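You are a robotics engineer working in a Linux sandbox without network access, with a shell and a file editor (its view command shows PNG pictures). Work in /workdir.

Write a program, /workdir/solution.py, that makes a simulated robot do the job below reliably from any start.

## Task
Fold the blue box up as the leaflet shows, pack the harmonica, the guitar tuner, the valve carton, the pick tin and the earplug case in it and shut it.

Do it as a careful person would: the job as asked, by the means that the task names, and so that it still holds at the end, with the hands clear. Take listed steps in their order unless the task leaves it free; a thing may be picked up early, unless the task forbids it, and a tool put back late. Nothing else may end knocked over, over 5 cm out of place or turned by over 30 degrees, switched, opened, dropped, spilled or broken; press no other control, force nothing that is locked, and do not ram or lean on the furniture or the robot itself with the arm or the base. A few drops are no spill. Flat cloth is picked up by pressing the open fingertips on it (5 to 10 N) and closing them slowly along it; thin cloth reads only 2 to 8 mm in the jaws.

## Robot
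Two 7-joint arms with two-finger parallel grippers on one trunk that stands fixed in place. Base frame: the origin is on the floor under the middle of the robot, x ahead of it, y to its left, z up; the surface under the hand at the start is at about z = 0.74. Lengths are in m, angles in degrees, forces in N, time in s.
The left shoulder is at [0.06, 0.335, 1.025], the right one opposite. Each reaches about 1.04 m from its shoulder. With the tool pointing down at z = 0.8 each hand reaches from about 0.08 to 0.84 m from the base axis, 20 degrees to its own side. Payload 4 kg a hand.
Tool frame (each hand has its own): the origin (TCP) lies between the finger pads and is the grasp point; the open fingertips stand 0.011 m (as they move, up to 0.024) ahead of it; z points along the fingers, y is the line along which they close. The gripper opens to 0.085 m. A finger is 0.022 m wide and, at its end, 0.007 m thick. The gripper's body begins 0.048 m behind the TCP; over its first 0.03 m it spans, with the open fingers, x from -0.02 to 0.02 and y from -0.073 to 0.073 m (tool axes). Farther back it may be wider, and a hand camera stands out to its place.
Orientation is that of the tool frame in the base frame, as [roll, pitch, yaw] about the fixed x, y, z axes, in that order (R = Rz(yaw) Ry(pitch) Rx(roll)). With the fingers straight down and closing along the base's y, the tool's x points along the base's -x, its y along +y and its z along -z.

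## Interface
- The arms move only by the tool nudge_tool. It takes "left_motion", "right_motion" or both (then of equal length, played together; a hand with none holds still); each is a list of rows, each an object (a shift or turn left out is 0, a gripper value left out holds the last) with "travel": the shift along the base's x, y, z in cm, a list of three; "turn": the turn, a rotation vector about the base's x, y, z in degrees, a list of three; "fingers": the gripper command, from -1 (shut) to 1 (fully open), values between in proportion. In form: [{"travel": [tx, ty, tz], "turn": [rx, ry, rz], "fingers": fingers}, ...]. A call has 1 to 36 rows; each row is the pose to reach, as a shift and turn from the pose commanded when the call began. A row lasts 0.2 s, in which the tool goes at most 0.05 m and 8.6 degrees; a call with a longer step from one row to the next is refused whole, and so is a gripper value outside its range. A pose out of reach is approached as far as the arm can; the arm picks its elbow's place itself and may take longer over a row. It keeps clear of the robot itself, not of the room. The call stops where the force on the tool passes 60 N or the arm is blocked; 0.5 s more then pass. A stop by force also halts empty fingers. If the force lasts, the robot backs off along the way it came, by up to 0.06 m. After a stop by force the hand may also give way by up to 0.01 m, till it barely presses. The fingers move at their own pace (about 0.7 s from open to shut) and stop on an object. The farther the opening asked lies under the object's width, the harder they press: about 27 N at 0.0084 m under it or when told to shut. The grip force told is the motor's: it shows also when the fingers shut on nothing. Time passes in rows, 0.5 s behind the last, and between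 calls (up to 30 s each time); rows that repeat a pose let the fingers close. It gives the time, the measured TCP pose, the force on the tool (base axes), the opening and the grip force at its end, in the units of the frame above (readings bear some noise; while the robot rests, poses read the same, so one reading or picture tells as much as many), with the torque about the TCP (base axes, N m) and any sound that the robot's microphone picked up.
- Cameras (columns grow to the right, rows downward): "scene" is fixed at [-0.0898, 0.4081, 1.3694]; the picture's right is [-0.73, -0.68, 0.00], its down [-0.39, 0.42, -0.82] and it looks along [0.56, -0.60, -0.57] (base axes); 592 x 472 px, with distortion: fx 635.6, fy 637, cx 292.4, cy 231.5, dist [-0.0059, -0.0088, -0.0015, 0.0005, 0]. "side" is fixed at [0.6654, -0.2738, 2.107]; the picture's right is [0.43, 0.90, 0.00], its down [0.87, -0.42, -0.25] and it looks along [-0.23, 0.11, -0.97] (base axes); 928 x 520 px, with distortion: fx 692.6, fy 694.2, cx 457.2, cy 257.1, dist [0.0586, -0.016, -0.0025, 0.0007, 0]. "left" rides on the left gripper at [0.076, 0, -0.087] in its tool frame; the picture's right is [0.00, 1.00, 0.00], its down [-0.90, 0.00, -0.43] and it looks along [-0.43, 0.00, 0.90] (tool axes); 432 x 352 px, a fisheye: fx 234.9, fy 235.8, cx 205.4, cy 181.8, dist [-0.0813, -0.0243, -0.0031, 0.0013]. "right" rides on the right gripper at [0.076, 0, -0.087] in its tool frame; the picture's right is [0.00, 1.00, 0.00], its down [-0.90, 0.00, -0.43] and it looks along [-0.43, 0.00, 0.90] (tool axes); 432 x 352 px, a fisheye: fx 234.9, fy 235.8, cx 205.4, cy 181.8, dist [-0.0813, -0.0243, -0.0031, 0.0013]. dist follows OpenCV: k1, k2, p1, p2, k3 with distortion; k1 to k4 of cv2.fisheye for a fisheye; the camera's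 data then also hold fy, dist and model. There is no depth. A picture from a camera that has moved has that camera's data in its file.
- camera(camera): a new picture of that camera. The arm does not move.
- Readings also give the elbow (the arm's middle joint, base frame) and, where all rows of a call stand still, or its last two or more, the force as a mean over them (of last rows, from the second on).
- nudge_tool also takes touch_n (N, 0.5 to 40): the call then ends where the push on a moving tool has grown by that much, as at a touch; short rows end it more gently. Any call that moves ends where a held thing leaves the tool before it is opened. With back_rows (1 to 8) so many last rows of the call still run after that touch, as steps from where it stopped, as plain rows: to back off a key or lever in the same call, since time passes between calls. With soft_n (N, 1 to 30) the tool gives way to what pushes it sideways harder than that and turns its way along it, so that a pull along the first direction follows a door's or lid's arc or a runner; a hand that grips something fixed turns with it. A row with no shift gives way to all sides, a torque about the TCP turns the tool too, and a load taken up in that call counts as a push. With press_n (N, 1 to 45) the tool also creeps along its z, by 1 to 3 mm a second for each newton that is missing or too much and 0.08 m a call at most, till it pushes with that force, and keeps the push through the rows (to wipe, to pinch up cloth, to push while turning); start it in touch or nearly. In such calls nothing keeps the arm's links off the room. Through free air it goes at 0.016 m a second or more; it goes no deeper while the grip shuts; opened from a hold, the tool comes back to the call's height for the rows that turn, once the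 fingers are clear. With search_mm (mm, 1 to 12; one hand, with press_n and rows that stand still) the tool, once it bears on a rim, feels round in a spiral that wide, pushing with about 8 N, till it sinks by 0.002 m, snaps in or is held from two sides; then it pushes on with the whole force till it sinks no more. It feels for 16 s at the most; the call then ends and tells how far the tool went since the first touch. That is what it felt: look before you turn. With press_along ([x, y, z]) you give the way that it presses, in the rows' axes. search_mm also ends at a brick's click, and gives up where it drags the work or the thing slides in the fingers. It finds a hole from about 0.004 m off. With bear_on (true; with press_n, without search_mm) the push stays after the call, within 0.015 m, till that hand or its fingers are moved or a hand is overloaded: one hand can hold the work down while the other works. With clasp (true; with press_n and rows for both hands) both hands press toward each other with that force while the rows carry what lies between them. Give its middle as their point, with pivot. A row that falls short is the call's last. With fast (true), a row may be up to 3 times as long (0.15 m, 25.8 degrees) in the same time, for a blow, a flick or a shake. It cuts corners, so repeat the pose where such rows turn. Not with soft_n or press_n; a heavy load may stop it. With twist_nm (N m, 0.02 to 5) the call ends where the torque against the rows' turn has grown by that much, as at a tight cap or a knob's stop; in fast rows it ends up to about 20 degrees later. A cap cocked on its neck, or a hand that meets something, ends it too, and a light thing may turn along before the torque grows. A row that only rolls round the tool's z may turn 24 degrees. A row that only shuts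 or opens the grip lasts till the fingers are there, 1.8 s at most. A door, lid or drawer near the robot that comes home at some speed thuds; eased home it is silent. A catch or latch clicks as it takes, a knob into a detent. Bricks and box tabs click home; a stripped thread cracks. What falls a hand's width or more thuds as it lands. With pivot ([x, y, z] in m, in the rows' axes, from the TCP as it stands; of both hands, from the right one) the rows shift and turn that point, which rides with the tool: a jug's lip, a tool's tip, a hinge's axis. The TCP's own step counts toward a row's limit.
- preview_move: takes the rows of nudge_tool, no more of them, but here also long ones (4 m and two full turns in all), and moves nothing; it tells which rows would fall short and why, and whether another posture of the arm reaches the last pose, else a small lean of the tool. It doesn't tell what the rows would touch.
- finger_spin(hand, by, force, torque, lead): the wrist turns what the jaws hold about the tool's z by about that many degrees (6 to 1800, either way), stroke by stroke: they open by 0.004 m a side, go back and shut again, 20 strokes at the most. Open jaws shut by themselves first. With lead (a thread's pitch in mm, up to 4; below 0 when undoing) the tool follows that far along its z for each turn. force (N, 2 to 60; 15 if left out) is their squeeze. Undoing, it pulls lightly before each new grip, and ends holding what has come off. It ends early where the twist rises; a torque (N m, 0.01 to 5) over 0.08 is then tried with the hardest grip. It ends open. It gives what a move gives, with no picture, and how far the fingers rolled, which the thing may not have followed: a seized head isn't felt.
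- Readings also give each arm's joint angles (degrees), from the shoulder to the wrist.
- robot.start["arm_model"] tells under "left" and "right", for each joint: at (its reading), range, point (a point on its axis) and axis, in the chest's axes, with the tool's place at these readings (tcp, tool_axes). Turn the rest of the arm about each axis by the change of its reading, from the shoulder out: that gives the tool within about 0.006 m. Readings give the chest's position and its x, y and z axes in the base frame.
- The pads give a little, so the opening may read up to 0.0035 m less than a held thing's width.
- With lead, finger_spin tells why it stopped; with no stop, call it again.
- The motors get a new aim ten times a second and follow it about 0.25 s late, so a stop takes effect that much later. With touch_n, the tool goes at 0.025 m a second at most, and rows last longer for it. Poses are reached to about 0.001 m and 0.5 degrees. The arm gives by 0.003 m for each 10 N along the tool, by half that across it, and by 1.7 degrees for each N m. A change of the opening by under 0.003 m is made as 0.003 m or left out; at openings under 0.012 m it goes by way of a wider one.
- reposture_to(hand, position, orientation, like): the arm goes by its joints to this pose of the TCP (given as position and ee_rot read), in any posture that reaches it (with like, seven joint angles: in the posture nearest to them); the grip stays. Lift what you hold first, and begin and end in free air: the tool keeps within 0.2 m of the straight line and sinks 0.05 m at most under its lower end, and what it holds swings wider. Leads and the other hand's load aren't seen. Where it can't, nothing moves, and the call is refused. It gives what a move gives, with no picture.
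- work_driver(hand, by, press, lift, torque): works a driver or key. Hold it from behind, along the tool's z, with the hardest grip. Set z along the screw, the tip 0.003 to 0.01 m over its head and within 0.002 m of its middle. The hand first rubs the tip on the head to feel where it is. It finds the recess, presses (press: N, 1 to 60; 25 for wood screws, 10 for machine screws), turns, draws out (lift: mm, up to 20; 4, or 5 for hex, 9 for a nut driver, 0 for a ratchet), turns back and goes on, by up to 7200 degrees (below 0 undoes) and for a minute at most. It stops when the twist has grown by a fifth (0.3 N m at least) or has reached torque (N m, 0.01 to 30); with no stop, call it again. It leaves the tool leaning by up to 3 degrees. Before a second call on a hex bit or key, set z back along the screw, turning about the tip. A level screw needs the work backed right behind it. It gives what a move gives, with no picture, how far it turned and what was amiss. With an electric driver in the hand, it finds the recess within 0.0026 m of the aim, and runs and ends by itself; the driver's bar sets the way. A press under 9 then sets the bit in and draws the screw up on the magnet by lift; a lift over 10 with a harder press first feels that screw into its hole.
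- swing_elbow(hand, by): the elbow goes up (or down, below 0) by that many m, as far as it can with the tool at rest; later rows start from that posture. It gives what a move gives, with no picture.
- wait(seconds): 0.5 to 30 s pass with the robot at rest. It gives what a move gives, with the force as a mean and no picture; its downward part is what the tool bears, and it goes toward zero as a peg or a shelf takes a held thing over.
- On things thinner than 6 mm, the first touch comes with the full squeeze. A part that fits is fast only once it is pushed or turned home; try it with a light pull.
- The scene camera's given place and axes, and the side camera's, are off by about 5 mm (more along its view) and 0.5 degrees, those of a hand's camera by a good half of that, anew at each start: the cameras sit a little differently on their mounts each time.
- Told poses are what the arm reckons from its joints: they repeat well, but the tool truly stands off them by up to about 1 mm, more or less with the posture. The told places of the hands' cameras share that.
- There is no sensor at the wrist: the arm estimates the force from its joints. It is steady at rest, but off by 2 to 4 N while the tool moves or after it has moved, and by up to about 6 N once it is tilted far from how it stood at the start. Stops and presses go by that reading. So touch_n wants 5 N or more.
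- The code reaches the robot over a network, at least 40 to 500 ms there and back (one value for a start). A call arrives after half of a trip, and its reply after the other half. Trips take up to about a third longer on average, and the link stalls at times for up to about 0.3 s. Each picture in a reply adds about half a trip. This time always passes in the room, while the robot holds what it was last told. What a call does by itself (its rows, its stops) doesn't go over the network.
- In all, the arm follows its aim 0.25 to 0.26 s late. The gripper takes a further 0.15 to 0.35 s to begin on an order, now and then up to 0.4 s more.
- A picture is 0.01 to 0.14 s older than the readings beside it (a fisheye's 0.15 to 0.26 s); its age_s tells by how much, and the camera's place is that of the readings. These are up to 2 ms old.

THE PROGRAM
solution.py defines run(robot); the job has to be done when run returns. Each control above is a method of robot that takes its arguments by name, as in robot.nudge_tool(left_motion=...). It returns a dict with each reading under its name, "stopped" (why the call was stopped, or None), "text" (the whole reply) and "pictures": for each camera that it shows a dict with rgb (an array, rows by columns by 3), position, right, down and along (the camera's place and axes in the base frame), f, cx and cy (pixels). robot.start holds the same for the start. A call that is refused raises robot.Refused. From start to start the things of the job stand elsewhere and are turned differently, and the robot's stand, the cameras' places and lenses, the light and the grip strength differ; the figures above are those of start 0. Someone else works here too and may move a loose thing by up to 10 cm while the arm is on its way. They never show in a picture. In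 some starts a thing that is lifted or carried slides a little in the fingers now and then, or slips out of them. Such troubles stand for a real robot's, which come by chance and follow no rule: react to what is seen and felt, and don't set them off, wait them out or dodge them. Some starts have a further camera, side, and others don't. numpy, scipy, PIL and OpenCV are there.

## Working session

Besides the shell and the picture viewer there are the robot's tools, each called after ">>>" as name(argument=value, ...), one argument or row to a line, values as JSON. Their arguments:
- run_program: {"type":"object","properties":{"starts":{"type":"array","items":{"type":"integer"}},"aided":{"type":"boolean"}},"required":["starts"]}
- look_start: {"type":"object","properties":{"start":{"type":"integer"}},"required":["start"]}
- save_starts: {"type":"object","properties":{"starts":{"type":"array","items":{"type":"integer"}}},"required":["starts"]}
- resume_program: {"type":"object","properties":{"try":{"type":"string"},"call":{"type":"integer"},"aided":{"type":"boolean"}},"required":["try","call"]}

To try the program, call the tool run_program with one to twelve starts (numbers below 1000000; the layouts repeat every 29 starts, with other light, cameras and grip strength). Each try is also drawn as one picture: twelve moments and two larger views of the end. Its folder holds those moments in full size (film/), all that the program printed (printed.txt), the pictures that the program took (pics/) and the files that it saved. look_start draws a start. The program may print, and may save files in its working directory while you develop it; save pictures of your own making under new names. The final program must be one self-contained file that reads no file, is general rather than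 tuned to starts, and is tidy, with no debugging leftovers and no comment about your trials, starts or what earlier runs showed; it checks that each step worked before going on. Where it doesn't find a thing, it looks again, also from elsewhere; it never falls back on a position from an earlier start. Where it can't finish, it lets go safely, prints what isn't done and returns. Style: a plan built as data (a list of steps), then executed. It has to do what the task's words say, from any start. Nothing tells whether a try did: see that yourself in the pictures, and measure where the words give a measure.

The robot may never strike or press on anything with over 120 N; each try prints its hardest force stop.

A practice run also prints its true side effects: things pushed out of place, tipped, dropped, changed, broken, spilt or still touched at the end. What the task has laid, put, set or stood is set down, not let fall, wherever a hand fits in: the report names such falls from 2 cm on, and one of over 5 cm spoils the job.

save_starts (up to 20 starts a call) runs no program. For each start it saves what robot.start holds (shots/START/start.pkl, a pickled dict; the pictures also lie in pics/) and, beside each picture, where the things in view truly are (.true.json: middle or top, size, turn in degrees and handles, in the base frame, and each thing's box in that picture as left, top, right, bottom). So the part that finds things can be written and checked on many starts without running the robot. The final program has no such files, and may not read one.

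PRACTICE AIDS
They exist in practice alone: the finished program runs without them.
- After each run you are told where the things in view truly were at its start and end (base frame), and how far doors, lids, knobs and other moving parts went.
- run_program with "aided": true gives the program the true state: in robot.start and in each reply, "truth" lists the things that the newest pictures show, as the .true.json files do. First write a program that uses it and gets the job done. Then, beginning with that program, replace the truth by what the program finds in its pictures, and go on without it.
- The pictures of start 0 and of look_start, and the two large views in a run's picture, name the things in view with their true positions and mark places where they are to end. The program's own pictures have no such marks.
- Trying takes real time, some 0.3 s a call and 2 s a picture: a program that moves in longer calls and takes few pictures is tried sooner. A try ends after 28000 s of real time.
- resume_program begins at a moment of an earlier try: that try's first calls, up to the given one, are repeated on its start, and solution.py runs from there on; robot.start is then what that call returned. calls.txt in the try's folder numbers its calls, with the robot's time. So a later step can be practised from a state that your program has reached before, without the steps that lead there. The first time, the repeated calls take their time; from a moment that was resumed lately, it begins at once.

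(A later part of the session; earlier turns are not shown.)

```bash
cd /workdir/w; cat m6_pack.py m7_plan.py; cat x.sh cl.sh; cat full.py
```

```text
# ---------------------------------------------------------------------------- packing

# thing: its place on the box's floor and the tool's heading there
PLACES = {"guitar tuner": ((-23, -18), Y), "valve carton": ((22.5, -18), Y), "pick tin": ((61, -3), -X),
          "earplug case": ((-63, -3), -X), "harmonica": ((0, 49), -X)}
# Where on the table to look, and the tool's heading in the base frame for it.
SEARCH = (((480, 90), -Y), ((480, 250), Y), ((640, 150), X), ((340, 170), -Y), ((500, -60), Y), ((480, 300), -Y),
          ((620, 0), X), ((340, 0), -Y))
GRIP_HEIGHT = 4.0
CARRY_HEIGHT = 74.0
OPEN_TABLE = vec(0, -230, 0)
WALLS = vec(100, 86)  # half the box's outer size
FREE_FLOOR = vec(-85, -64), vec(85, 72)  # the corners of what the wings and the flap leave free


class Job(Folder):
    def __init__(self, robot):
        super().__init__(robot)
        self.handled, self.packed = set(), {}

    # -- keeping off the leaflet

    def over(self, hand, tip, axes, opening=0.0, height=SAFE_HEIGHT):
        """The same path, but round the leaflet's corner where one end of it lies beside the leaflet."""
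        path = super().over(hand, tip, axes, opening, height)
        if hand == LEFT and self.leaflet:
            ends = self.leaflet.local(self.box.world([self.tip(hand), tip]))
            beside = [y for x, y, _ in ends if x > -110 and y > LEAFLET[1]]
            if len(beside) == 1:
                corner = vec(-110, max(beside[0], LEAFLET[1] + 110), path[-3][0][2])
                path[-3] = (self.box.local(self.leaflet.world(corner)), *path[-3][1:])
        return path

    def easier(self, spot, heading):
        """The heading or its opposite, in the box frame: which suits the wrist and keeps the camera off the leaflet."""
        def cost(axes):
            gap = leaflet_gap(self.leaflet, spot + axes @ CAMERA_FROM_TIP)
            return abs(self.arms[LEFT].roll(spot, axes)) + min(5 * max(55 - gap, 0), 120)
        return min((heading, -heading), key=lambda way: cost(upright(way))) @ self.box.axes

    # -- finding things

    def sight(self, view, thing, around, reach):
        """The score and place of the best match for the thing, leaving aside the others that are packed."""
        others = [ball for name, ball in self.packed.items() if THINGS[name] is not thing]
        return find_thing(view.without(others), thing, around, reach)

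    def look_closely(self, thing, top):
        """The thing's top as seen from right above, or None. Each look puts the lamps' glare elsewhere."""
        for axis, aside in ((0, 0), (1, 0), (0, -70), (1, -70)):
            heading = self.easier(top.origin, top.axes[:, axis])
            view = self.view_of(LEFT, self.box.local(top.origin + X * aside), heading, 230, FULL_OPENING)
            score, seen = self.sight(view, thing, top.origin, 120)
            if score > 1 and np.linalg.norm(seen.origin - top.origin) < 40:
                return seen
            if score > 0.6:
                top = seen
            elif aside:
                break
        return None

    def search(self, thing):
        """Looks over the table until the thing is seen."""
        for spot, heading in SEARCH:
            target = vec(*spot, TABLE + thing.size[2])
            view = self.view_of(LEFT, self.box.local(target), heading @ self.box.axes, 380)
            for _ in range(2):
                score, candidate = self.sight(view, thing, target, 300)
                if score < 0.6:
                    break
                top = self.look_closely(thing, candidate)
                if top:
                    return top
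                view = view.without([vec(*candidate.origin, 35)])
        raise Failed("it is not in sight")

    def is_inside(self, top):
        return (abs(self.box.local(top.origin)[:2]) < WALLS).all()

    def find_inside(self, thing):
        """The thing's top if the last pictures show it in the box. It lies at the level on which both agree best."""
        def agreement(matches):
            (first, here), (second, there) = matches
            return first + second - min(np.linalg.norm(here.origin - there.origin) / 10, 2.5)
        middles = [self.box.world(Z * (BOARD + level + thing.size[2])) for level in (0, 10, 20)]
        levels = [[self.sight(view, thing, middle, 100) for view in self.views] for middle in middles]
        score, top = max(max(levels, key=agreement), key=lambda match: match[0])
        return top if score > 0.8 and self.is_inside(top) else None

    def extent(self, top, halves):
        """How far a rectangle that is turned like the top reaches along the box's x and y."""
        return np.abs(self.box.axes.T @ top.axes)[:2, :2] @ halves

    def way_to_free_floor(self, thing, top, room=(0, 0)):
        """The shift that takes a thing in the box out of the lid's way, with room toward the sides and the front."""
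        middle, halves = self.box.local(top.origin)[:2], self.extent(top, thing.size[:2] / 2)
        room = np.maximum(room, halves)
        return vec(*np.clip(middle, FREE_FLOOR[0] + room, FREE_FLOOR[1] - (room[0], halves[1])) - middle, 0)

    def way_off_walls(self, thing, top):
        """The shift that the thing needs for the gripper to fit between it and the walls of the box."""
        middle, span = self.box.local(top.origin), self.extent(top, (16, thing.size[1] / 2 + 42))
        if self.is_inside(top):
            return self.way_to_free_floor(thing, top, span - 11)
        return -Y * max(middle[1] + WALLS[1] + span[1], 0) * (abs(middle[0]) < WALLS[0] + span[0])

    def is_packed(self, name):
        """Whether the hand has left the thing in the box, and the last pictures show it off the walls."""
        thing = THINGS[name]
        top = self.find_inside(thing) if name in self.handled else None
        if top and np.linalg.norm(self.way_to_free_floor(thing, top)) < 5:
            self.packed[name] = vec(*top.origin, min(thing.size[:2]) / 2 + 4)
        return name in self.packed

    # -- moving things

    def draw(self, top, shift):
        """Draws a thing away from what is in the fingers' way, with the shut fingers pressed on its top."""
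        spot, way = self.box.local(top.origin), unit(shift)
        self.hover(LEFT, vec(*spot[:2], 55), upright(self.easier(top.origin, self.box.axes @ way), way[:2] * 10))
        self.attempt({LEFT: [(vec(*spot[:2], 10),)]}, step=4, touch_n=7)
        self.go(LEFT, [(self.aim(LEFT) - Z * 2,), (self.aim(LEFT) - Z * 2 + shift,)], step=6)
        self.go(LEFT, [(self.tip(LEFT) + Z * 30,)], step=15)

    def hover_over(self, thing, top):
        """Brings the open fingers over the thing, which may be moved meanwhile. Returns its top as last seen."""
        missed = False
        for _ in range(5):
            middle, shift = self.box.local(top.origin), self.way_off_walls(thing, top)
            if shift.any():
                shift += unit(shift) * 8
                self.draw(top, shift)
                seen = Frame(self.box.world(middle + shift), top.yaw)
            else:
                self.hover(LEFT, middle + Z * 45, upright(self.easier(top.origin, top.axes[:, 0])), FULL_OPENING)
                score, seen = self.sight(self.rig.view(LEFT), thing, top.origin, 120)
                if score < 0.6:
                    seen = top
                if np.linalg.norm(seen.origin - top.origin) < 6 and (score > 0.6 or missed):
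                    return top
                missed = score < 0.6
            top = self.look_closely(thing, seen) or self.search(thing)
        raise Failed("the fingers do not get over it")

    def take(self, thing, top):
        """Grips the thing. Returns the pose of the grip."""
        top, width = self.hover_over(thing, top), thing.size[1]
        middle, axes = self.box.local(top.origin), self.axes(LEFT)
        grip = vec(*middle[:2], GRIP_HEIGHT + BOARD * self.is_inside(top))
        self.go(LEFT, [(middle + Z * 25, None, width + 14)] * 2 + [(middle + Z * 12,)], step=20)
        blocked = self.attempt({LEFT: [(grip,)]}, step=5, touch_n=8)
        if self.tip(LEFT)[2] > grip[2] + 6 and not self.is_inside(top):
            along = axes[:, 0] * (1, 1, 0)
            self.draw(top, along * np.copysign(50, along @ (OPEN_TABLE - middle)))
            raise Failed("the fingers met something on the way down")
        if blocked:
            self.go(LEFT, [(self.tip(LEFT) + Z * 2,)])
        self.go(LEFT, [(None, None, width - 9)] * 4)
        if not self.holds(thing):
            raise Failed("it is not in the fingers")
        return grip, axes

    def holds(self, thing):
        return -5 < self.arms[LEFT].opening - thing.size[1] < 4

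    def carry(self, grip, axes):
        self.go(LEFT, [(self.aim(LEFT) + Z * 8,)], step=4)
        self.go(LEFT, self.over(LEFT, vec(*grip[:2], CARRY_HEIGHT), axes, None, CARRY_HEIGHT), step=20)

    def set_down(self, thing, grip):
        self.go(LEFT, [(grip + Z * 34,)], step=12)
        self.attempt({LEFT: [(grip - Z * 2,)]}, step=4, touch_n=6)
        self.go(LEFT, [(None, None, thing.size[1] + 7)] * 3)
        self.go(LEFT, [(vec(*grip[:2], CARRY_HEIGHT),)], step=15)

    def pack(self, name):
        """Puts the thing at its place in the box, or back where it was if the hand is stopped on the way."""
        thing, (spot, heading) = THINGS[name], PLACES[name]
        stray = self.find_inside(thing)
        if stray:
            self.handled.add(name)
        self.hover(RIGHT, *RIGHT_ASIDE, height=160)
        source, goal = self.take(thing, stray or self.search(thing)), vec(*spot, BOARD + GRIP_HEIGHT)
        try:
            self.carry(goal, upright(heading))
            if not self.holds(thing):
                raise Failed("it has slipped out of the fingers")
        except Failed:
            if self.holds(thing):
                self.carry(*source)
                self.set_down(thing, source[0])
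            raise
        self.set_down(thing, goal)
        self.handled.add(name)

    def clear_walls(self):
        """Draws inward whatever has come to lie where the wings or the flap must go."""
        for thing in THINGS.values():
            top = self.find_inside(thing)
            shift = self.way_to_free_floor(thing, top) if top else np.zeros(3)
            if shift.any():
                self.hover(RIGHT, *RIGHT_ASIDE, height=160)
                self.draw(top, shift + unit(shift) * 5)


# ---------------------------------------------------------------------------- the plan

class Step:
    """An action of the job, the angles at which it must leave its creases, and the thing that it must leave packed."""

    def __init__(self, what, action, *arguments, creases=None, implied=None, packs=None):
        self.what, self.action, self.arguments = what, action, arguments
        self.creases, self.implied, self.packs = creases or {}, implied or {}, packs

    def faults(self, job):
        faults = [f"the {name} stands at {job.angle(name):.0f} degrees" for name, (least, most) in self.creases.items()
                  if not least <= job.angle(name) <= most]
        if self.packs and not job.is_packed(self.packs):
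            faults.append("it is not seen in its place")
        return faults


# What a stage needs: zones of the box frame on bare table (x from, x to, y from, y to, weight), and poses in reach.
FLAT_ENDS = [(-145, 75, 150, 340, 1), (-100, 85, -200, -150, 1)]
ROOM_FOR_FAR_SIDE = ([(-195, 105, -145, 145, 1), (-216, -198, -145, 145, 0.1), *FLAT_ENDS],
                     [(LEFT, (25, -35, 0), (8, -25)), (RIGHT, (-170, 0, 0), (0, 0)), (RIGHT, (97, 0, 24), (0, 0))])
ROOM_FOR_WALLS = ([(-160, 105, -145, 145, 1), (108, 144, -140, -110, 0.2), (-36, 36, -236, -206, 1), *FLAT_ENDS],
                  [(LEFT, (0, -100, 50), (0, -2)), (LEFT, (-131, -125, 9), (0, -3)), (RIGHT, (105, 125, 9), (7, 0)),
                   (RIGHT, (-131, 125, 9), (-7, 0))])
ROOM_FOR_ROLL = ([(-115, 105, -150, 145, 1), (-145, 75, 150, 340, 1)],
                 [(LEFT, (0, -72, 24), (0, 2)), (RIGHT, (68, -85, 50), (0, 32)), (RIGHT, (0, 30, 0), (0, 25))])
BEHIND_LID = [(-60, 60, 305, 420, 0.5), (-30, 30, 425, 470, 0.3)]
ROOM_FOR_FAR_WING = ([(-115, 108, -100, 145, 1), (-212, 90, 150, 300, 1), (-80, 60, 305, 345, 1)],
                     [(LEFT, (25, 195, 0), (0, -32)), (RIGHT, (-155, 226, 0), (0, 0))])
ROOM_FOR_LID = ([(-140, 112, -90, 300, 1), (-130, 90, -146, -96, 0.5), *BEHIND_LID],
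                [(LEFT, (0, 205, 0), (0, -32)), (LEFT, (-20, 49, 8), (0, -4)), (RIGHT, (155, 226, 0), (2, 8))])
# Where the idle hand holds the card down, and how it leans.
NEAR_HOLD, FAR_HOLD = ((-25, 35), (-8, 25)), ((25, -35), (8, -25))
BETWEEN_EARS = (0, -35), (0, -27)
LID_LEAN = (0, -28)
UPRIGHT = (72, 105)

PLAN = [
    Step("find the blank", Job.survey),
    Step("fold up the near side", Job.fold_panel, "near side", LEFT, NEAR_HOLD, 151, 25,
         creases={"near side": UPRIGHT}),
    Step("make room for the far side", Job.slide, *ROOM_FOR_FAR_SIDE),
    Step("fold up the far side", Job.fold_panel, "far side", RIGHT, FAR_HOLD, 152, 25,
         creases={"far side": UPRIGHT}),
    Step("make room for the ears", Job.slide, *ROOM_FOR_WALLS),
    Step("turn in the far back ear", Job.fold_ear, -1, 1, RIGHT, FAR_HOLD, creases={"far back ear": UPRIGHT}),
    Step("turn in the near back ear", Job.fold_ear, 1, 1, RIGHT, FAR_HOLD, creases={"near back ear": UPRIGHT}),
    Step("turn in the far front ear", Job.fold_ear, -1, -1, LEFT, FRONT_HOLD, creases={"far front ear": UPRIGHT}),
    Step("turn in the near front ear", Job.fold_ear, 1, -1, LEFT, FRONT_HOLD, creases={"near front ear": UPRIGHT}),
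    Step("make room for the front wall", Job.slide, *ROOM_FOR_WALLS),
    Step("stand the near side upright", Job.right_side, 1, LEFT, FRONT_HOLD, creases={"near side": (80, 98)}),
    Step("stand the far side upright", Job.right_side, -1, RIGHT, BETWEEN_EARS, creases={"far side": (80, 98)}),
    Step("crease the inner wall", Job.crease_roll, creases={"inner wall": (60, 120)}),
    Step("fold up the front wall", Job.raise_front, creases={"front wall": (24, 60)}),
    Step("make room for the roll", Job.slide, *ROOM_FOR_ROLL),
    Step("roll the inner wall in and lock it", Job.roll_front,
         creases={"front wall": (82, 98)}, implied={"wall top": 90.0, "inner wall": 90.0}),
    Step("make room for the far wing", Job.slide, *ROOM_FOR_FAR_WING),
    Step("fold up the far wing", Job.fold_panel, "far wing", RIGHT, ((25, 195), LID_LEAN), 164, 25,
         creases={"far wing": (84, 110)}),
    Step("make room for the lid", Job.slide, *ROOM_FOR_LID),
    Step("fold up the near wing", Job.fold_panel, "near wing", RIGHT, ((-25, 195), LID_LEAN), 164, 25,
         creases={"near wing": (84, 110)}),
    Step("fold up the flap", Job.fold_panel, "flap", RIGHT, ((0, 205), LID_LEAN), 98, 0.5, creases={"flap": (32, 72)}),
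    Step("fold up the back wall", Job.raise_back, creases={"back wall": (24, 54)}),
    *[Step(f"pack the {name}", Job.pack, name, packs=name) for name in PLACES],
    Step("keep the things off the walls", Job.clear_walls),
    Step("shut the lid", Job.shut, creases={"back wall": (80, 98), "lid": (82, 100)}, implied={"flap": 88.0}),
]
TRIES = 4


def carry_out(job, step):
    """Does a step and looks whether it worked, a few times if need be. Returns whether it did."""
    for _ in range(TRIES):
        troubles = []
        try:
            step.action(job, *step.arguments)
        except Failed as failure:
            troubles = [str(failure)]
        try:
            job.inspect(step.creases, step.implied)
        except Failed as failure:
            print(f"{step.what}: {'; '.join(troubles + [str(failure)])}")
            return False
        faults = step.faults(job)
        if not faults and (step.creases or step.packs or not troubles):
            return True
        print(f"{step.what}: {'; '.join(troubles + faults)}")
    return False


def run(robot):
    job = Job(robot)
    for number, step in enumerate(PLAN):
        if not carry_out(job, step):
            print("Not done:", ", ".join(step.what for step in PLAN[number:]))
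            return
    print("The box is folded, packed and shut.")
#!/bin/bash
# x.sh STOP "python assignments"
cat > /workdir/solution.py <<EOT
import sys; sys.path.insert(0,'/workdir/w')
import full
from dev import M
$2
def run(robot): full.run(robot,stop=$1)
EOT
#!/bin/bash
# compact log of the newest run (or $1), lines $2
d=${1:-$(ls /workdir/runs | tail -1)}; cat /workdir/runs/$d/log.txt | sed -E 's/ ([lr][bf]e|[lr]s)=(8[0-9]|9[0-3])//g; s, (ns|fs|fbe|nbe|ffe|nfe)(8[0-9]|9[0-5])/(8[0-9]|9[0-3]),,g; s/ +/ /g; s/\[ /[/g' | grep -v -E '^[0-9]+ (box|R\[(9|10|11)\.|L\[(9|10|11)\.)' | cut -c1-150 | head -${2:-40}
"""runs the plan with logging against the truth; resumable after any step"""
import sys,os,builtins,traceback; sys.path.insert(0,'/workdir/w')
from dev import *
import dev
SHORT={'near side':'ns','far side':'fs','near back ear':'nbe','far back ear':'fbe','near front ear':'nfe','far front ear':'ffe','front wall':'fw','wall top':'wt','inner wall':'iw','near wing':'nw','far wing':'fwg','flap':'flap','back wall':'bw','lid':'lid'}
def tname(n):
    n=n.replace('near','right').replace('far','left').replace('wing','lid wing')
    return 'blue box '+{'flap':'tuck flap'}.get(n,n)
def run(robot,stop=None,hook=None):
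    out=open('log.txt','w'); real=builtins.print
    def log(*a,**k): k.pop('flush',0); real(*a,file=out,flush=True,**k)
    dev.print=log; M.print=log
    s,j,label=begin(robot); s.verbose=True; s.skip=()
    first=0 if label is None else label+1
    inspect=M.Job.inspect
    def logged(self,*a):
        try: inspect(self,*a)
        finally:
            txt=''
            if 'blue box' in s.T:
                t=s.true_frame(); e=t.local(self.box.origin); txt=f"err({e[0]:.1f},{e[1]:.1f},{M.wrap(self.box.yaw-t.yaw):.1f})"
            def tr(n):
                c=[v for k,v in s.T.items() if k==tname(n) or n=='flap' and 'flap' in k]
                return f"/{c[0]['now']:.0f}" if c else ''
            l=s.T.get('box leaflet')
            if l and self.leaflet:
                l0=s.__dict__.setdefault('l0',l); d=np.linalg.norm(np.subtract(l['centre'],l0['centre']))*1000
                if d>2.5: txt+=f' LEAFLET{d:.0f}'
            log(f"## box({self.box.origin[0]:.0f},{self.box.origin[1]:.0f},{self.box.yaw%360:.0f}) {txt} out",*[f"{v.outline_error(self.box,self.angles):.2f}" for v in self.views],*[f"{SHORT[n]}{a:.0f}{tr(n)}" for n,a in self.angles.items()])
    M.Job.inspect=logged
    view=M.Rig.view
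    def seen(self,hand):
        v=view(self,hand); a=self.arms[hand]
        if hand=='left' and 15<a.opening<70:
            for n in M.THINGS:
                t=s.T.get(n)
                if t and n in s.fresh:
                    d=(np.array(t['centre'])*1000-a.tip)@a.axes
                    if np.linalg.norm(d)<60: log('## held',n,d,'tilt',t['tilt'],'w%.1f'%a.opening)
        return v
    M.Rig.view=seen
    sight=M.Job.sight
    def sighted(self,view,thing,around,reach):
        sc,f=sight(self,view,thing,around,reach); n=[k for k in M.THINGS if M.THINGS[k].colour is thing.colour and sorted(M.THINGS[k].size)==sorted(thing.size)]
        t=s.T.get(n[0]) if n else None
        (reach!=100) and log(f'## see{reach} {sc:.2f}',f.local(np.array(t['centre'])*1000)[:2].round().astype(int) if t else f.origin)
        return sc,f
    M.Job.sight=sighted
    if not isinstance(j.packed,dict): j.packed={n:M.vec(*j.box.world(M.vec(*M.PLACES[n][0],20)),25) for n in list(M.PLACES)[:first-22]}
    if not hasattr(j.rig,'wall'):
        j.rig.wall=M.table_end(j.obstacles,j.box)
        for a in j.arms.values(): a.chest=M.vec(0,0,1.0247)
    inside=M.Job.find_inside
    def found(self,thing):
        f=inside(self,thing); n=[k for k in M.THINGS if M.THINGS[k] is thing][0]; t=s.T.get(n)
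        if f: log('## in',n[:3],self.box.local(f.origin).round().astype(int),'true',self.box.local(np.array(t['centre'])*1000).round().astype(int) if t else '')
        return f
    M.Job.find_inside=found
    if hook: hook(s,j,log)
    try:
        for k,step in list(enumerate(M.PLAN))[first:]:
            log(f"-- {k} {step.what}")
            act=step.action
            def action(job,*a,act=act):
                try: act(job,*a)
                except M.Failed as e: log('!! Failed:',e); raise
            step.action=action
            f=not M.carry_out(j,step)
            v,j.views=j.views,[]; s.mark(k); j.views=v
            if f: real('NOT DONE',k,step.what,f); return
            if stop is not None and k>=stop: break
        real('done t=%.0f wall=%.0f'%(s.last['t'],time.time()-s.t0))
    except Exception as e:
        log(traceback.format_exc()); real('EXC',k,step.what,repr(e)[:200])
```

```bash
cd /workdir/w; cat m4_job.py; cat m1_rig.py
```

```text
# ---------------------------------------------------------------------------- points on the folding box

LID = 153.2


def toward(angle):
    """The direction in which the back wall or the lid points when it has risen by that angle."""
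    return Y * cos(angle) + Z * sin(angle)


def forward(angle):
    """The same for the front wall."""
    return Z * sin(angle) - Y * cos(angle)


def on_lid(back, lid, radius, off=0.0):
    """A point off the lid's middle plane, for given angles of the back wall and the lid."""
    return vec(0, 81.6, BOARD / 2) + 53.2 * toward(back) + radius * toward(back + lid) + off * toward(back + lid - 90)


def on_flap(back, lid, flap, radius):
    """A point on the tuck flap's outer face."""
    total = back + lid + flap
    return on_lid(back, lid, LID) + radius * toward(total) + BOARD / 2 * toward(total - 90)


def on_inner_wall(roll, radius):
    """A point on the inner wall's outer face, with the front wall upright and the roll turned in by that angle."""
    return (vec(0, -81.6, 53 + BOARD / 2) + 6.8 * forward(90 + roll / 2) + radius * forward(90 + roll)
            + BOARD / 2 * forward(roll))


def tip_drop(axes):
    """How far the closed fingers' lowest corner lies under the middle of their tip."""
    return FINGER_HALF_WIDTH * abs(axes[2, 0]) + 4.0 * abs(axes[2, 1])


def corner_offset(axes, out):
    """From the closed fingers' lower edge that faces against `out` to the middle of their tip."""
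    return out * FINGER_HALF_WIDTH * abs(axes[:, 0] @ out) + Z * tip_drop(axes)


def corner_pose(point, axes, out):
    """The pose that has that edge of the fingers at the point."""
    return point + corner_offset(axes, out), axes


def jaws(outer, inner):
    """The waypoint that has the two fingertips at these points of the box's middle plane."""
    across = inner - outer
    return (outer + inner) / 2, upright(-X, (0, -np.degrees(np.arctan2(across[2], across[1])))), np.linalg.norm(across)


# ---------------------------------------------------------------------------- moving about the box

SAFE_HEIGHT = 110.0
OVER_LID = 265.0
HOME = {LEFT: (vec(460, 200, 1040), upright(-Y), (-15, 28, -45, 82, 20, 76, 60)),
        RIGHT: (vec(460, -230, 1040), upright(Y), (-20, 28, -50, 85, 22, 76, 60))}
LOOKOUT = {LEFT: (vec(10, -210, 200), upright(-X, (0, -25))), RIGHT: (vec(10, 70, 220), upright(-X))}
RIGHT_ASIDE = vec(10, 270, 250), upright(-X)
HELD_BY_ROLL = dict.fromkeys(("front wall", "wall top", "inner wall", "near side", "far side", "near front ear",
                              "far front ear"), 89.5)


class Bench:
    """The two hands, working in the box frame, and what is known of the box."""

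    def __init__(self, robot):
        self.rig = Rig(robot)
        self.arms = self.rig.arms
        self.box = Frame((0, 0, TABLE), 0)
        self.angles = {}
        self.views = []

    def tip(self, hand):
        return self.box.local(self.arms[hand].tip)

    def aim(self, hand):
        return self.box.local(self.arms[hand].aim_tip)

    def axes(self, hand):
        return self.box.axes.T @ self.arms[hand].aim_axes

    def force(self, hand):
        return self.arms[hand].force @ self.box.axes

    def give(self, hand, force):
        return self.arms[hand].give(self.box.axes @ force) @ self.box.axes

    def angle(self, crease):
        return self.angles.get(crease, 0.0)

    def reachable(self, hand, tips, axes, about=None):
        about = None if about is None else self.box.axes @ about
        return self.box.axes.T @ self.arms[hand].within_reach(self.box.world(tips), self.box.axes @ axes, about)

    def attempt(self, paths, step=45.0, **options):
        """Plays paths given in the box frame. Returns why the motion stopped early, or None."""
        def placed(tip, axes=None, opening=None):
            return (None if tip is None else self.box.world(tip),
                    None if axes is None else self.box.axes @ axes, opening)
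        return self.rig.move({hand: [placed(*w) for w in path] for hand, path in paths.items()}, step, **options)

    def go(self, hand, path, step=45.0):
        stopped = self.attempt({hand: path}, step)
        if stopped:
            raise Failed(f"the {hand} hand was stopped: {stopped}")

    def over(self, hand, tip, axes, opening=0.0, height=SAFE_HEIGHT):
        """A path that rises, crosses above the box and comes down to the given pose."""
        poses = []
        for spot, tool in ((self.tip(hand), self.axes(hand)), (tip, axes)):
            spot = vec(spot[0], spot[1], max(spot[2], height))
            poses.append((spot, self.reachable(hand, spot, tool)))
        middle, tool = self.arms[hand].halfway(*((self.box.world(s), self.box.axes @ t) for s, t in poses))
        ease_off = [(self.tip(hand),)] * 2 if np.linalg.norm(self.tip(hand) - self.aim(hand)) > 4 else []
        return ease_off + [poses[0], (self.box.local(middle), self.box.axes.T @ tool, opening), poses[1], (tip, axes)]

    def hover(self, hand, tip, axes, opening=0.0, height=SAFE_HEIGHT):
        self.go(hand, self.over(hand, tip, self.reachable(hand, tip, axes), opening, height))

    # -- looking

    def view_of(self, hand, target, x_axis, height, opening=0.0):
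        tip, axes = self.arms[hand].viewpoint(self.box.world(target), self.box.axes @ x_axis, height)
        self.hover(hand, self.box.local(tip), self.box.axes.T @ axes, opening)
        return self.rig.view(hand)

    def go_home(self, hand):
        self.attempt({hand: [(vec(*self.tip(hand)[:2], HOME[hand][0][2] - TABLE),)]})
        self.rig.reposture(hand, *HOME[hand])

    def stand_back(self):
        """Lets go and takes both hands off the box, to where their cameras see all of it."""
        for hand, arm in self.arms.items():
            if arm.opening > arm.aim_opening + 1.5:
                self.attempt({hand: [(self.tip(hand), None, min(arm.opening + 30, FULL_OPENING))] * 4})
        for hand, arm in self.arms.items():
            tip, axes = LOOKOUT[hand]
            height = 160 if self.angle("back wall") > 10 else SAFE_HEIGHT
            if hand == RIGHT and self.angle("back wall") > 10:
                tip, height = vec(*tip[:2], OVER_LID), OVER_LID
            for _ in range(3):
                stopped = self.attempt({hand: self.over(hand, tip, self.reachable(hand, tip, axes), 0.0, height)})
                if arm.is_twisted():
                    self.go_home(hand)
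                elif not stopped:
                    break

    def inspect(self, watched, implied):
        """Measures the box's place and all its folds anew.

        The watched creases may stand at any angle. The implied ones have their given angles if the step has worked.
        """
        hoped = {**self.angles, **implied, **{name: np.mean(bounds) for name, bounds in watched.items()}}
        guesses = [hoped, self.angles] if implied else [hoped]
        held = HELD_BY_ROLL if self.angle("front wall") > 80 and self.angle("wall top") > 70 else {}
        for _ in range(3):
            self.stand_back()
            self.views = [self.rig.view(hand) for hand in HANDS]
            box, fits = self.box, []
            for blurs in (FINE, COARSE, COARSE):
                if len(fits) == 2:
                    box = search_box(self.views, fits[0][2], self.box.yaw + np.arange(-40, 41, 4))
                angles = {**scan_creases(self.views, box, guesses, watched), **held}
                free = [name for name in angles if name not in held]
                box, angles = fit_box(self.views, box, angles, free, blurs=blurs)
                fits.append((max(view.outline_error(box, angles) for view in self.views), box, angles))
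                again = scan_creases(self.views, box, [angles], watched)
                if fits[-1][0] < 0.16 and all(abs(again[name] - angles[name]) < 12 for name in watched):
                    break
            error, box, angles = min(fits, key=lambda fit: fit[0])
            if error < 0.3:
                self.box, self.angles = box, angles
                return
        raise Failed("the pictures do not show the box as expected")

    # -- pressing

    def above_floor(self, hand, spot, lean):
        axes = self.reachable(hand, vec(*spot, BOARD), upright(-X, lean))
        self.go(hand, self.over(hand, vec(*spot, BOARD + 8 + tip_drop(axes)), axes))

    def bear(self, hand, force):
        """Presses the fingertips down on the card under them."""
        idle, tip = self.force(hand)[2], self.aim(hand)
        tip[2] = BOARD + tip_drop(self.axes(hand))
        give = self.give(hand, Z)
        force = min(force, 29.0 / np.linalg.norm(give))
        self.go(hand, [(tip,), (tip - give * force,)], step=6)
        if self.force(hand)[2] - idle < 0.6 * force:
            raise Failed("nothing bears the hand")

    def take_places(self, worker, pose, spot, lean, force=40.0):
        """Brings the worker to its pose and has the other hand hold the card down at the spot."""
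        for hand in (RIGHT, LEFT):
            if hand == worker:
                self.go(hand, self.over(hand, *pose))
            else:
                self.above_floor(hand, spot, lean)
        self.bear(OTHER[worker], force)

    def push_through(self, hand, points, axes, out, step):
        self.go(hand, [corner_pose(point, axes, out) for point in points], step)

    def press_edge(self, hand, edge, out, force):
        """Sets the fingertip on the table right by a panel's cut edge and pushes against that edge hard enough.

        The fingertip sticks to the table, and slides up to the edge only as its weight is slowly taken off.
        Returns how far the aim then lies from the edge, and the force that the idle arm reads.
        """
        spot = edge + corner_offset(self.axes(hand), out)
        self.go(hand, [(spot + out * 7 + Z * 3,)], step=15)
        idle = self.force(hand)
        down, inward = -self.give(hand, Z), -self.give(hand, out)
        approach = [spot + out * 2.5 + Z * 1.5] * 2 + [spot + out * 1.5 + down * 7] * 2
        push = [spot - out * 2 + inward * force + down * weight for weight in (7, 5.5, 4, 3, 2, 2)]
        self.go(hand, [(point,) for point in approach + push], step=4)
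        for _ in range(4):
            missing = force - (self.force(hand) - idle) @ out
            if missing < 2.0:
                break
            self.go(hand, [(self.aim(hand) + (inward - out * 0.2) * missing,)], step=5)
        return self.aim(hand) - down * 2 - spot, idle
"""Folds a roll-end mailer box from its flat blank, packs five things in it and shuts it.

Lengths are in mm and angles in degrees. The box frame has its origin on the table under
the middle of the box's floor, x toward the near side wall, y toward the lid and z up.
"""
import copy

import cv2
import numpy as np
from scipy.spatial.transform import Rotation

LEFT, RIGHT = "left", "right"
HANDS = (LEFT, RIGHT)
OTHER = {LEFT: RIGHT, RIGHT: LEFT}
X, Y, Z = np.eye(3)


class Failed(Exception):
    """A step could not be done."""


def vec(*values):
    return np.array(values, float)


def unit(v):
    return np.asarray(v, float) / np.linalg.norm(v)


def sin(degrees):
    return np.sin(np.radians(degrees))


def cos(degrees):
    return np.cos(np.radians(degrees))


def wrap(degrees, period=360.0):
    return (degrees + period / 2) % period - period / 2


def turn(axis, degrees):
    return Rotation.from_rotvec(unit(axis) * np.radians(degrees)).as_matrix()


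def rotvec(matrix):
    return Rotation.from_matrix(matrix).as_rotvec(degrees=True)


def from_rotvec(degrees):
    return Rotation.from_rotvec(degrees, degrees=True).as_matrix()


def upright(x_axis, lean=(0, 0)):
    """Tool axes for fingers that point down, the wrist leaning by the given (x, y) degrees."""
    x_axis = unit(x_axis)
    axes = np.column_stack([x_axis, np.cross(-Z, x_axis), -Z])
    return from_rotvec(np.cross(Z, vec(lean[0], lean[1], 0))) @ axes


def heading_and_lean(axes):
    """The inverse of upright."""
    up = -axes[:, 2]
    lean = up[:2] / max(np.linalg.norm(up[:2]), 1e-9) * np.degrees(np.arccos(np.clip(up[2], -1, 1)))
    x_axis = from_rotvec(-np.cross(Z, vec(*lean, 0))) @ axes[:, 0]
    return np.degrees(np.arctan2(x_axis[1], x_axis[0])), lean


class Frame:
    """A place and heading on the table."""

    def __init__(self, origin, yaw):
        self.origin, self.yaw, self.axes = vec(*origin), float(yaw), turn(Z, yaw)

    def world(self, points):
        return np.asarray(points, float) @ self.axes.T + self.origin

    def local(self, points):
        return (np.asarray(points, float) - self.origin) @ self.axes

    def moved(self, shift, yaw=0.0):
        return Frame(self.world(vec(shift[0], shift[1], 0)), self.yaw + yaw)


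# ---------------------------------------------------------------------------- the robot

FULL_OPENING = 85.0
FINGER_HALF_WIDTH = 11.0
FINGER_THICKNESS = 7.0
TIP_TO_WRIST = 333.0
CAMERA_FROM_TIP = vec(76, 0, -111)
# The wrist's least and greatest distance from its shoulder, and its least distance from the other upper arm.
EASY_REACH = (256.0, 708.0, 155.0)
FULL_REACH = (249.0, 725.0, 135.0)
ELBOW_ROOM = 110.0  # from the wall
SHOULDER_ROOM = 165.0  # from the other hand's camera
JOINT_GIVE = vec(1.07, 1.07, 1.07, 1.07, 1.5, 1.5, 1.5)  # mrad for each N m
SLACK_ROLL = {LEFT: -15.0, RIGHT: 18.0}  # the tool's heading, against the arm's, with the last joint centred


def tip_ahead(opening):
    """How far the fingertips stand ahead of the TCP."""
    return np.sqrt(57.5 ** 2 - (opening / 2 - 5.6) ** 2) - 33.0


class Arm:
    """One arm's commanded pose, last readings and kinematics, in the base frame."""

    def __init__(self, name, start):
        self.name = name
        self.model, self.chest = start["arm_model"][name], vec(*start["chest position"])
        self.shoulder = (self.chest + self.model["point"][1]) * 1000
        self.other_upper_arm = self.shoulder * (1, -1, 1) + X * 70
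        self.read(start)
        self.aim_tcp, self.aim_axes, self.aim_opening = self.tcp, self.axes, min(self.opening, FULL_OPENING)

    def read(self, reply):
        self.tcp = vec(*reply[self.name + "_position"]) * 1000
        self.axes = Rotation.from_euler("xyz", reply[self.name + "_ee_rot"], degrees=True).as_matrix()
        self.force = vec(*reply[self.name + "_force"])
        self.opening = reply[self.name + "_grip_width"] * 1000
        self.joints = vec(*reply[self.name + "_joint angles"])
        self.elbow = vec(*reply[self.name + "_elbow"]) * 1000

    @property
    def tip(self):
        return self.tcp + self.axes[:, 2] * tip_ahead(self.opening)

    @property
    def aim_tip(self):
        return self.aim_tcp + self.aim_axes[:, 2] * tip_ahead(self.aim_opening)

    def finger_balls(self):
        """Balls (x, y, z, radius) that cover the fingers."""
        half, ahead = self.opening / 2, tip_ahead(self.opening)
        links = ((half + 3, ahead - 6, 14), (half + 5, ahead - 22, 17), (half + 14, ahead - 42, 21),
                 (half / 2 + 36, -35, 22), (half / 4 + 50, -54, 20), (25, -55, 32))
        return [vec(*self.tcp + self.axes @ (0, side * y, z), radius) for side in (1, -1) for y, z, radius in links]

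    def balls(self):
        """Balls that cover the arm from the fingertips to the elbow."""
        body = ((0, -90, 58), (76, -100, 40), (0, -145, 65), (0, -200, 75), (0, -255, 80))
        forearm = np.linspace(self.tip - self.axes[:, 2] * TIP_TO_WRIST, self.elbow, 7)
        return (self.finger_balls() + [vec(*self.tcp + self.axes @ (x, 0, z), radius) for x, z, radius in body]
                + [vec(*point, 85) for point in forearm])

    def chain(self, joints):
        """At these joint angles: the elbow's place, and how each joint shifts (in m) and turns the tool."""
        points, axes = np.vstack([self.model["point"], self.model["tcp"]]), np.array(self.model["axis"], float)
        for k, angle in enumerate(joints - self.model["at"]):
            spin = turn(axes[k], angle)
            points[k + 1:] = points[k] + (points[k + 1:] - points[k]) @ spin.T
            axes[k + 1:] = axes[k + 1:] @ spin.T
        return (self.chest + points[3]) * 1000, np.cross(axes, points[-1] - points[:-1]), axes

    def give(self, force):
        """How far the fingertip yields to a force on it, in the arm's present posture."""
        levers, along = self.chain(self.joints)[1], self.axes[:, 2]
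        return levers.T @ (JOINT_GIVE * (levers @ force)) + 0.11 * force + 0.2 * along * (along @ force)

    def elbow_path(self, rows):
        """Where the elbow will be after each row, since the arm turns its joints no more than it must."""
        joints, tcp, axes, path = self.joints, self.aim_tcp, self.aim_axes, []
        for new_tcp, new_axes, _ in rows:
            change = np.concatenate([(new_tcp - tcp) / 1000, np.radians(rotvec(new_axes @ axes.T))])
            joints = joints + np.degrees(change @ np.linalg.pinv(np.hstack(self.chain(joints)[1:]), 0.02))
            tcp, axes = new_tcp, new_axes
            path.append(self.chain(joints)[0])

    def elbow_out(self):
        """How far the elbow stands to the right of the upright plane through shoulder and wrist."""
        out = self.tip - self.axes[:, 2] * TIP_TO_WRIST - self.shoulder
        return (self.elbow - self.shoulder) @ unit(np.cross(out, Z))

    def is_twisted(self):
        """Whether the posture has drifted so far that some joint may soon meet its stop."""
        return abs(self.joints[2]) > 75 or abs(self.joints[4]) > 80 or self.joints[5] < 0

    def stretch(self, tips, axes):
        """The distance from the shoulder to the wrist."""
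        return np.linalg.norm(tips - axes[:, 2] * TIP_TO_WRIST - self.shoulder, axis=-1)

    def overreach(self, tips, axes, reach=EASY_REACH):
        """By how much the wrist would be out of its bounds, at the worst of the points."""
        stretches = self.stretch(tips, axes)
        gaps = np.linalg.norm((tips - axes[:, 2] * TIP_TO_WRIST - self.other_upper_arm)[..., :2], axis=-1)
        return np.max(np.abs(stretches - np.clip(stretches, *reach[:2])) + np.maximum(reach[2] - gaps, 0))

    def slack_heading(self, tip, axes):
        out = tip - axes[:, 2] * TIP_TO_WRIST - self.shoulder
        return np.degrees(np.arctan2(out[1], out[0])) + SLACK_ROLL[self.name]

    def roll(self, tip, axes):
        """About how far the last joint stands off the middle of its range."""
        return wrap(heading_and_lean(axes)[0] - self.slack_heading(tip, axes))

    def within_reach(self, tips, axes, about=None, reach=EASY_REACH):
        """The given tool axes, tilted (about an axis, if one is given) no more than the wrist needs at these points."""
        if not self.overreach(tips, axes, reach):
            return axes
        about = np.cross(Z, np.atleast_2d(tips).mean(axis=0) - self.shoulder) if about is None else about
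        return min((turn(about, sign * angle) @ axes for angle in range(0, 41) for sign in (1, -1)),
                   key=lambda option: self.overreach(tips, option, reach))

    def viewpoint(self, target, x_axis, height):
        """The pose from which the hand's camera sees the target clear of the fingers, from that far above."""
        about = np.cross(Z, target - self.shoulder)
        for angle in range(0, -61, -2):
            axes = turn(about, angle) @ upright(x_axis)
            tip = target + axes @ (vec(0.2 * height, 0, -height) - CAMERA_FROM_TIP)
            if self.stretch(tip, axes) < EASY_REACH[1] - 15:
                break
        return tip, self.within_reach(tip, axes)

    def halfway(self, first, second):
        """The pose between two others by which the last joint keeps off its stop."""
        lean = (heading_and_lean(first[1])[1] + heading_and_lean(second[1])[1]) / 2
        a, b = (self.slack_heading(*pose) + self.roll(*pose) for pose in (first, second))
        tip, middle = (first[0] + second[0]) / 2, (a + b) / 2
        return tip, self.within_reach(tip, upright(vec(cos(middle), sin(middle), 0), lean))


class Rig:
    """Moves the fingertips along paths. A waypoint is (tip, tool axes, opening); None keeps a value."""

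    def __init__(self, robot):
        self.robot = robot
        self.arms = {name: Arm(name, robot.start) for name in HANDS}
        self.mounts = {name: np.zeros(7) for name in HANDS}
        self.wood_hues = {name: vec(*WOOD_HUE) for name in HANDS}
        self.sounds = []
        right = self.arms[RIGHT]
        self.wall = min(right.elbow[1] - 25, right.shoulder[1] - 90) - ELBOW_ROOM  # a safe y, until it is seen

    def call(self, control, **arguments):
        try:
            reply = getattr(self.robot, control)(**arguments)
        except self.robot.Refused as refusal:
            raise Failed(f"{control} was refused: {refusal}") from refusal
        if LEFT + "_position" in reply:
            for arm in self.arms.values():
                arm.read(reply)
        self.sounds += [line for line in reply["text"].splitlines() if line.startswith("heard")]
        return reply

    def wait(self, seconds):
        self.call("wait", seconds=seconds)

    def view(self, hand):
        """A picture from that hand's camera, once the arm has come to rest."""
        self.wait(0.5)
        picture = self.call("camera", camera=hand)["pictures"][hand]
        blockers = self.arms[hand].finger_balls() + self.arms[OTHER[hand]].balls()
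        return View(picture, self.mounts[hand], self.wood_hues[hand], blockers)

    def reposture(self, hand, tip, axes, like):
        arm = self.arms[hand]
        tcp = tip - axes[:, 2] * tip_ahead(arm.aim_opening)
        self.call("reposture_to", hand=hand, position=(tcp / 1000).tolist(), like=list(like),
                  orientation=Rotation.from_matrix(axes).as_euler("xyz", degrees=True).tolist())
        arm.aim_tcp, arm.aim_axes = arm.tcp, arm.axes

    def rows(self, hand, path, step):
        arm = self.arms[hand]
        tcp, axes, opening = arm.aim_tcp, arm.aim_axes, arm.aim_opening
        rows = []
        for waypoint in path:
            tip, new_axes, new_opening = (list(waypoint) + [None, None])[:3]
            opening = opening if new_opening is None else new_opening
            ahead = tip_ahead(opening)
            start = tcp + axes[:, 2] * ahead
            tip = start if tip is None else tip
            new_axes = arm.within_reach(tip, axes if new_axes is None else new_axes, reach=FULL_REACH)
            spin = rotvec(new_axes @ axes.T)
            length = np.linalg.norm(tip - start) + np.radians(np.linalg.norm(spin)) * ahead
            count = max(1, int(np.ceil(max(length / step, np.linalg.norm(spin) / 8.0))))
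            for part in np.arange(1, count + 1) / count:
                row_axes = from_rotvec(spin * part) @ axes
                rows.append((start + (tip - start) * part - row_axes[:, 2] * ahead, row_axes, opening))
            tcp, axes = rows[-1][:2]
        return rows

    def rows_clear_of_wall(self, rows):
        """Swings the right elbow up if these rows would bring it near the wall. Returns how many to play next."""
        arm = self.arms[RIGHT]

        def too_near():
            return np.flatnonzero(arm.elbow_path(rows)[:, 1] < self.wall + ELBOW_ROOM)
        near = too_near()
        if len(near) and arm.elbow_out() > 40:
            self.call("swing_elbow", hand=RIGHT, by=0.2)
            near = too_near()
        return max(near[0], 2) if len(near) else len(rows)

    def move(self, paths, step=45.0, **options):
        """Plays the hands' paths together. Returns why the motion stopped early, or None."""
        rows = {hand: self.rows(hand, path, step) for hand, path in paths.items()}
        count, first = max(map(len, rows.values())), 0
        while first < count:
            parts = {hand: [r[min(k, len(r) - 1)] for k in range(first, min(first + 36, count))]
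                     for hand, r in rows.items()}
            length = self.rows_clear_of_wall(parts[RIGHT]) if RIGHT in parts else 36
            parts, first = {hand: part[:length] for hand, part in parts.items()}, first + length
            motions = {hand + "_motion": [self.row(self.arms[hand], *row) for row in part]
                       for hand, part in parts.items()}
            reply = self.call("nudge_tool", **motions, **options)
            stopped = reply["stopped"] or ("out of reach" if "out of reach" in reply["text"] else None)
            for hand, part in parts.items():
                arm = self.arms[hand]
                arm.aim_tcp, arm.aim_axes, arm.aim_opening = part[-1]
            if stopped:
                for hand, arm in self.arms.items():
                    if reply["stopped"] or hand + " hand out of reach" in reply["text"]:
                        arm.aim_tcp, arm.aim_axes = arm.tcp, arm.axes
                return stopped
        return None

    @staticmethod
    def row(arm, tcp, axes, opening):
        return {"travel": ((tcp - arm.aim_tcp) / 10).tolist(),
                "turn": rotvec(axes @ arm.aim_axes.T).tolist(),
                "fingers": float(np.clip(2 * opening / FULL_OPENING - 1, -1, 1))}
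```

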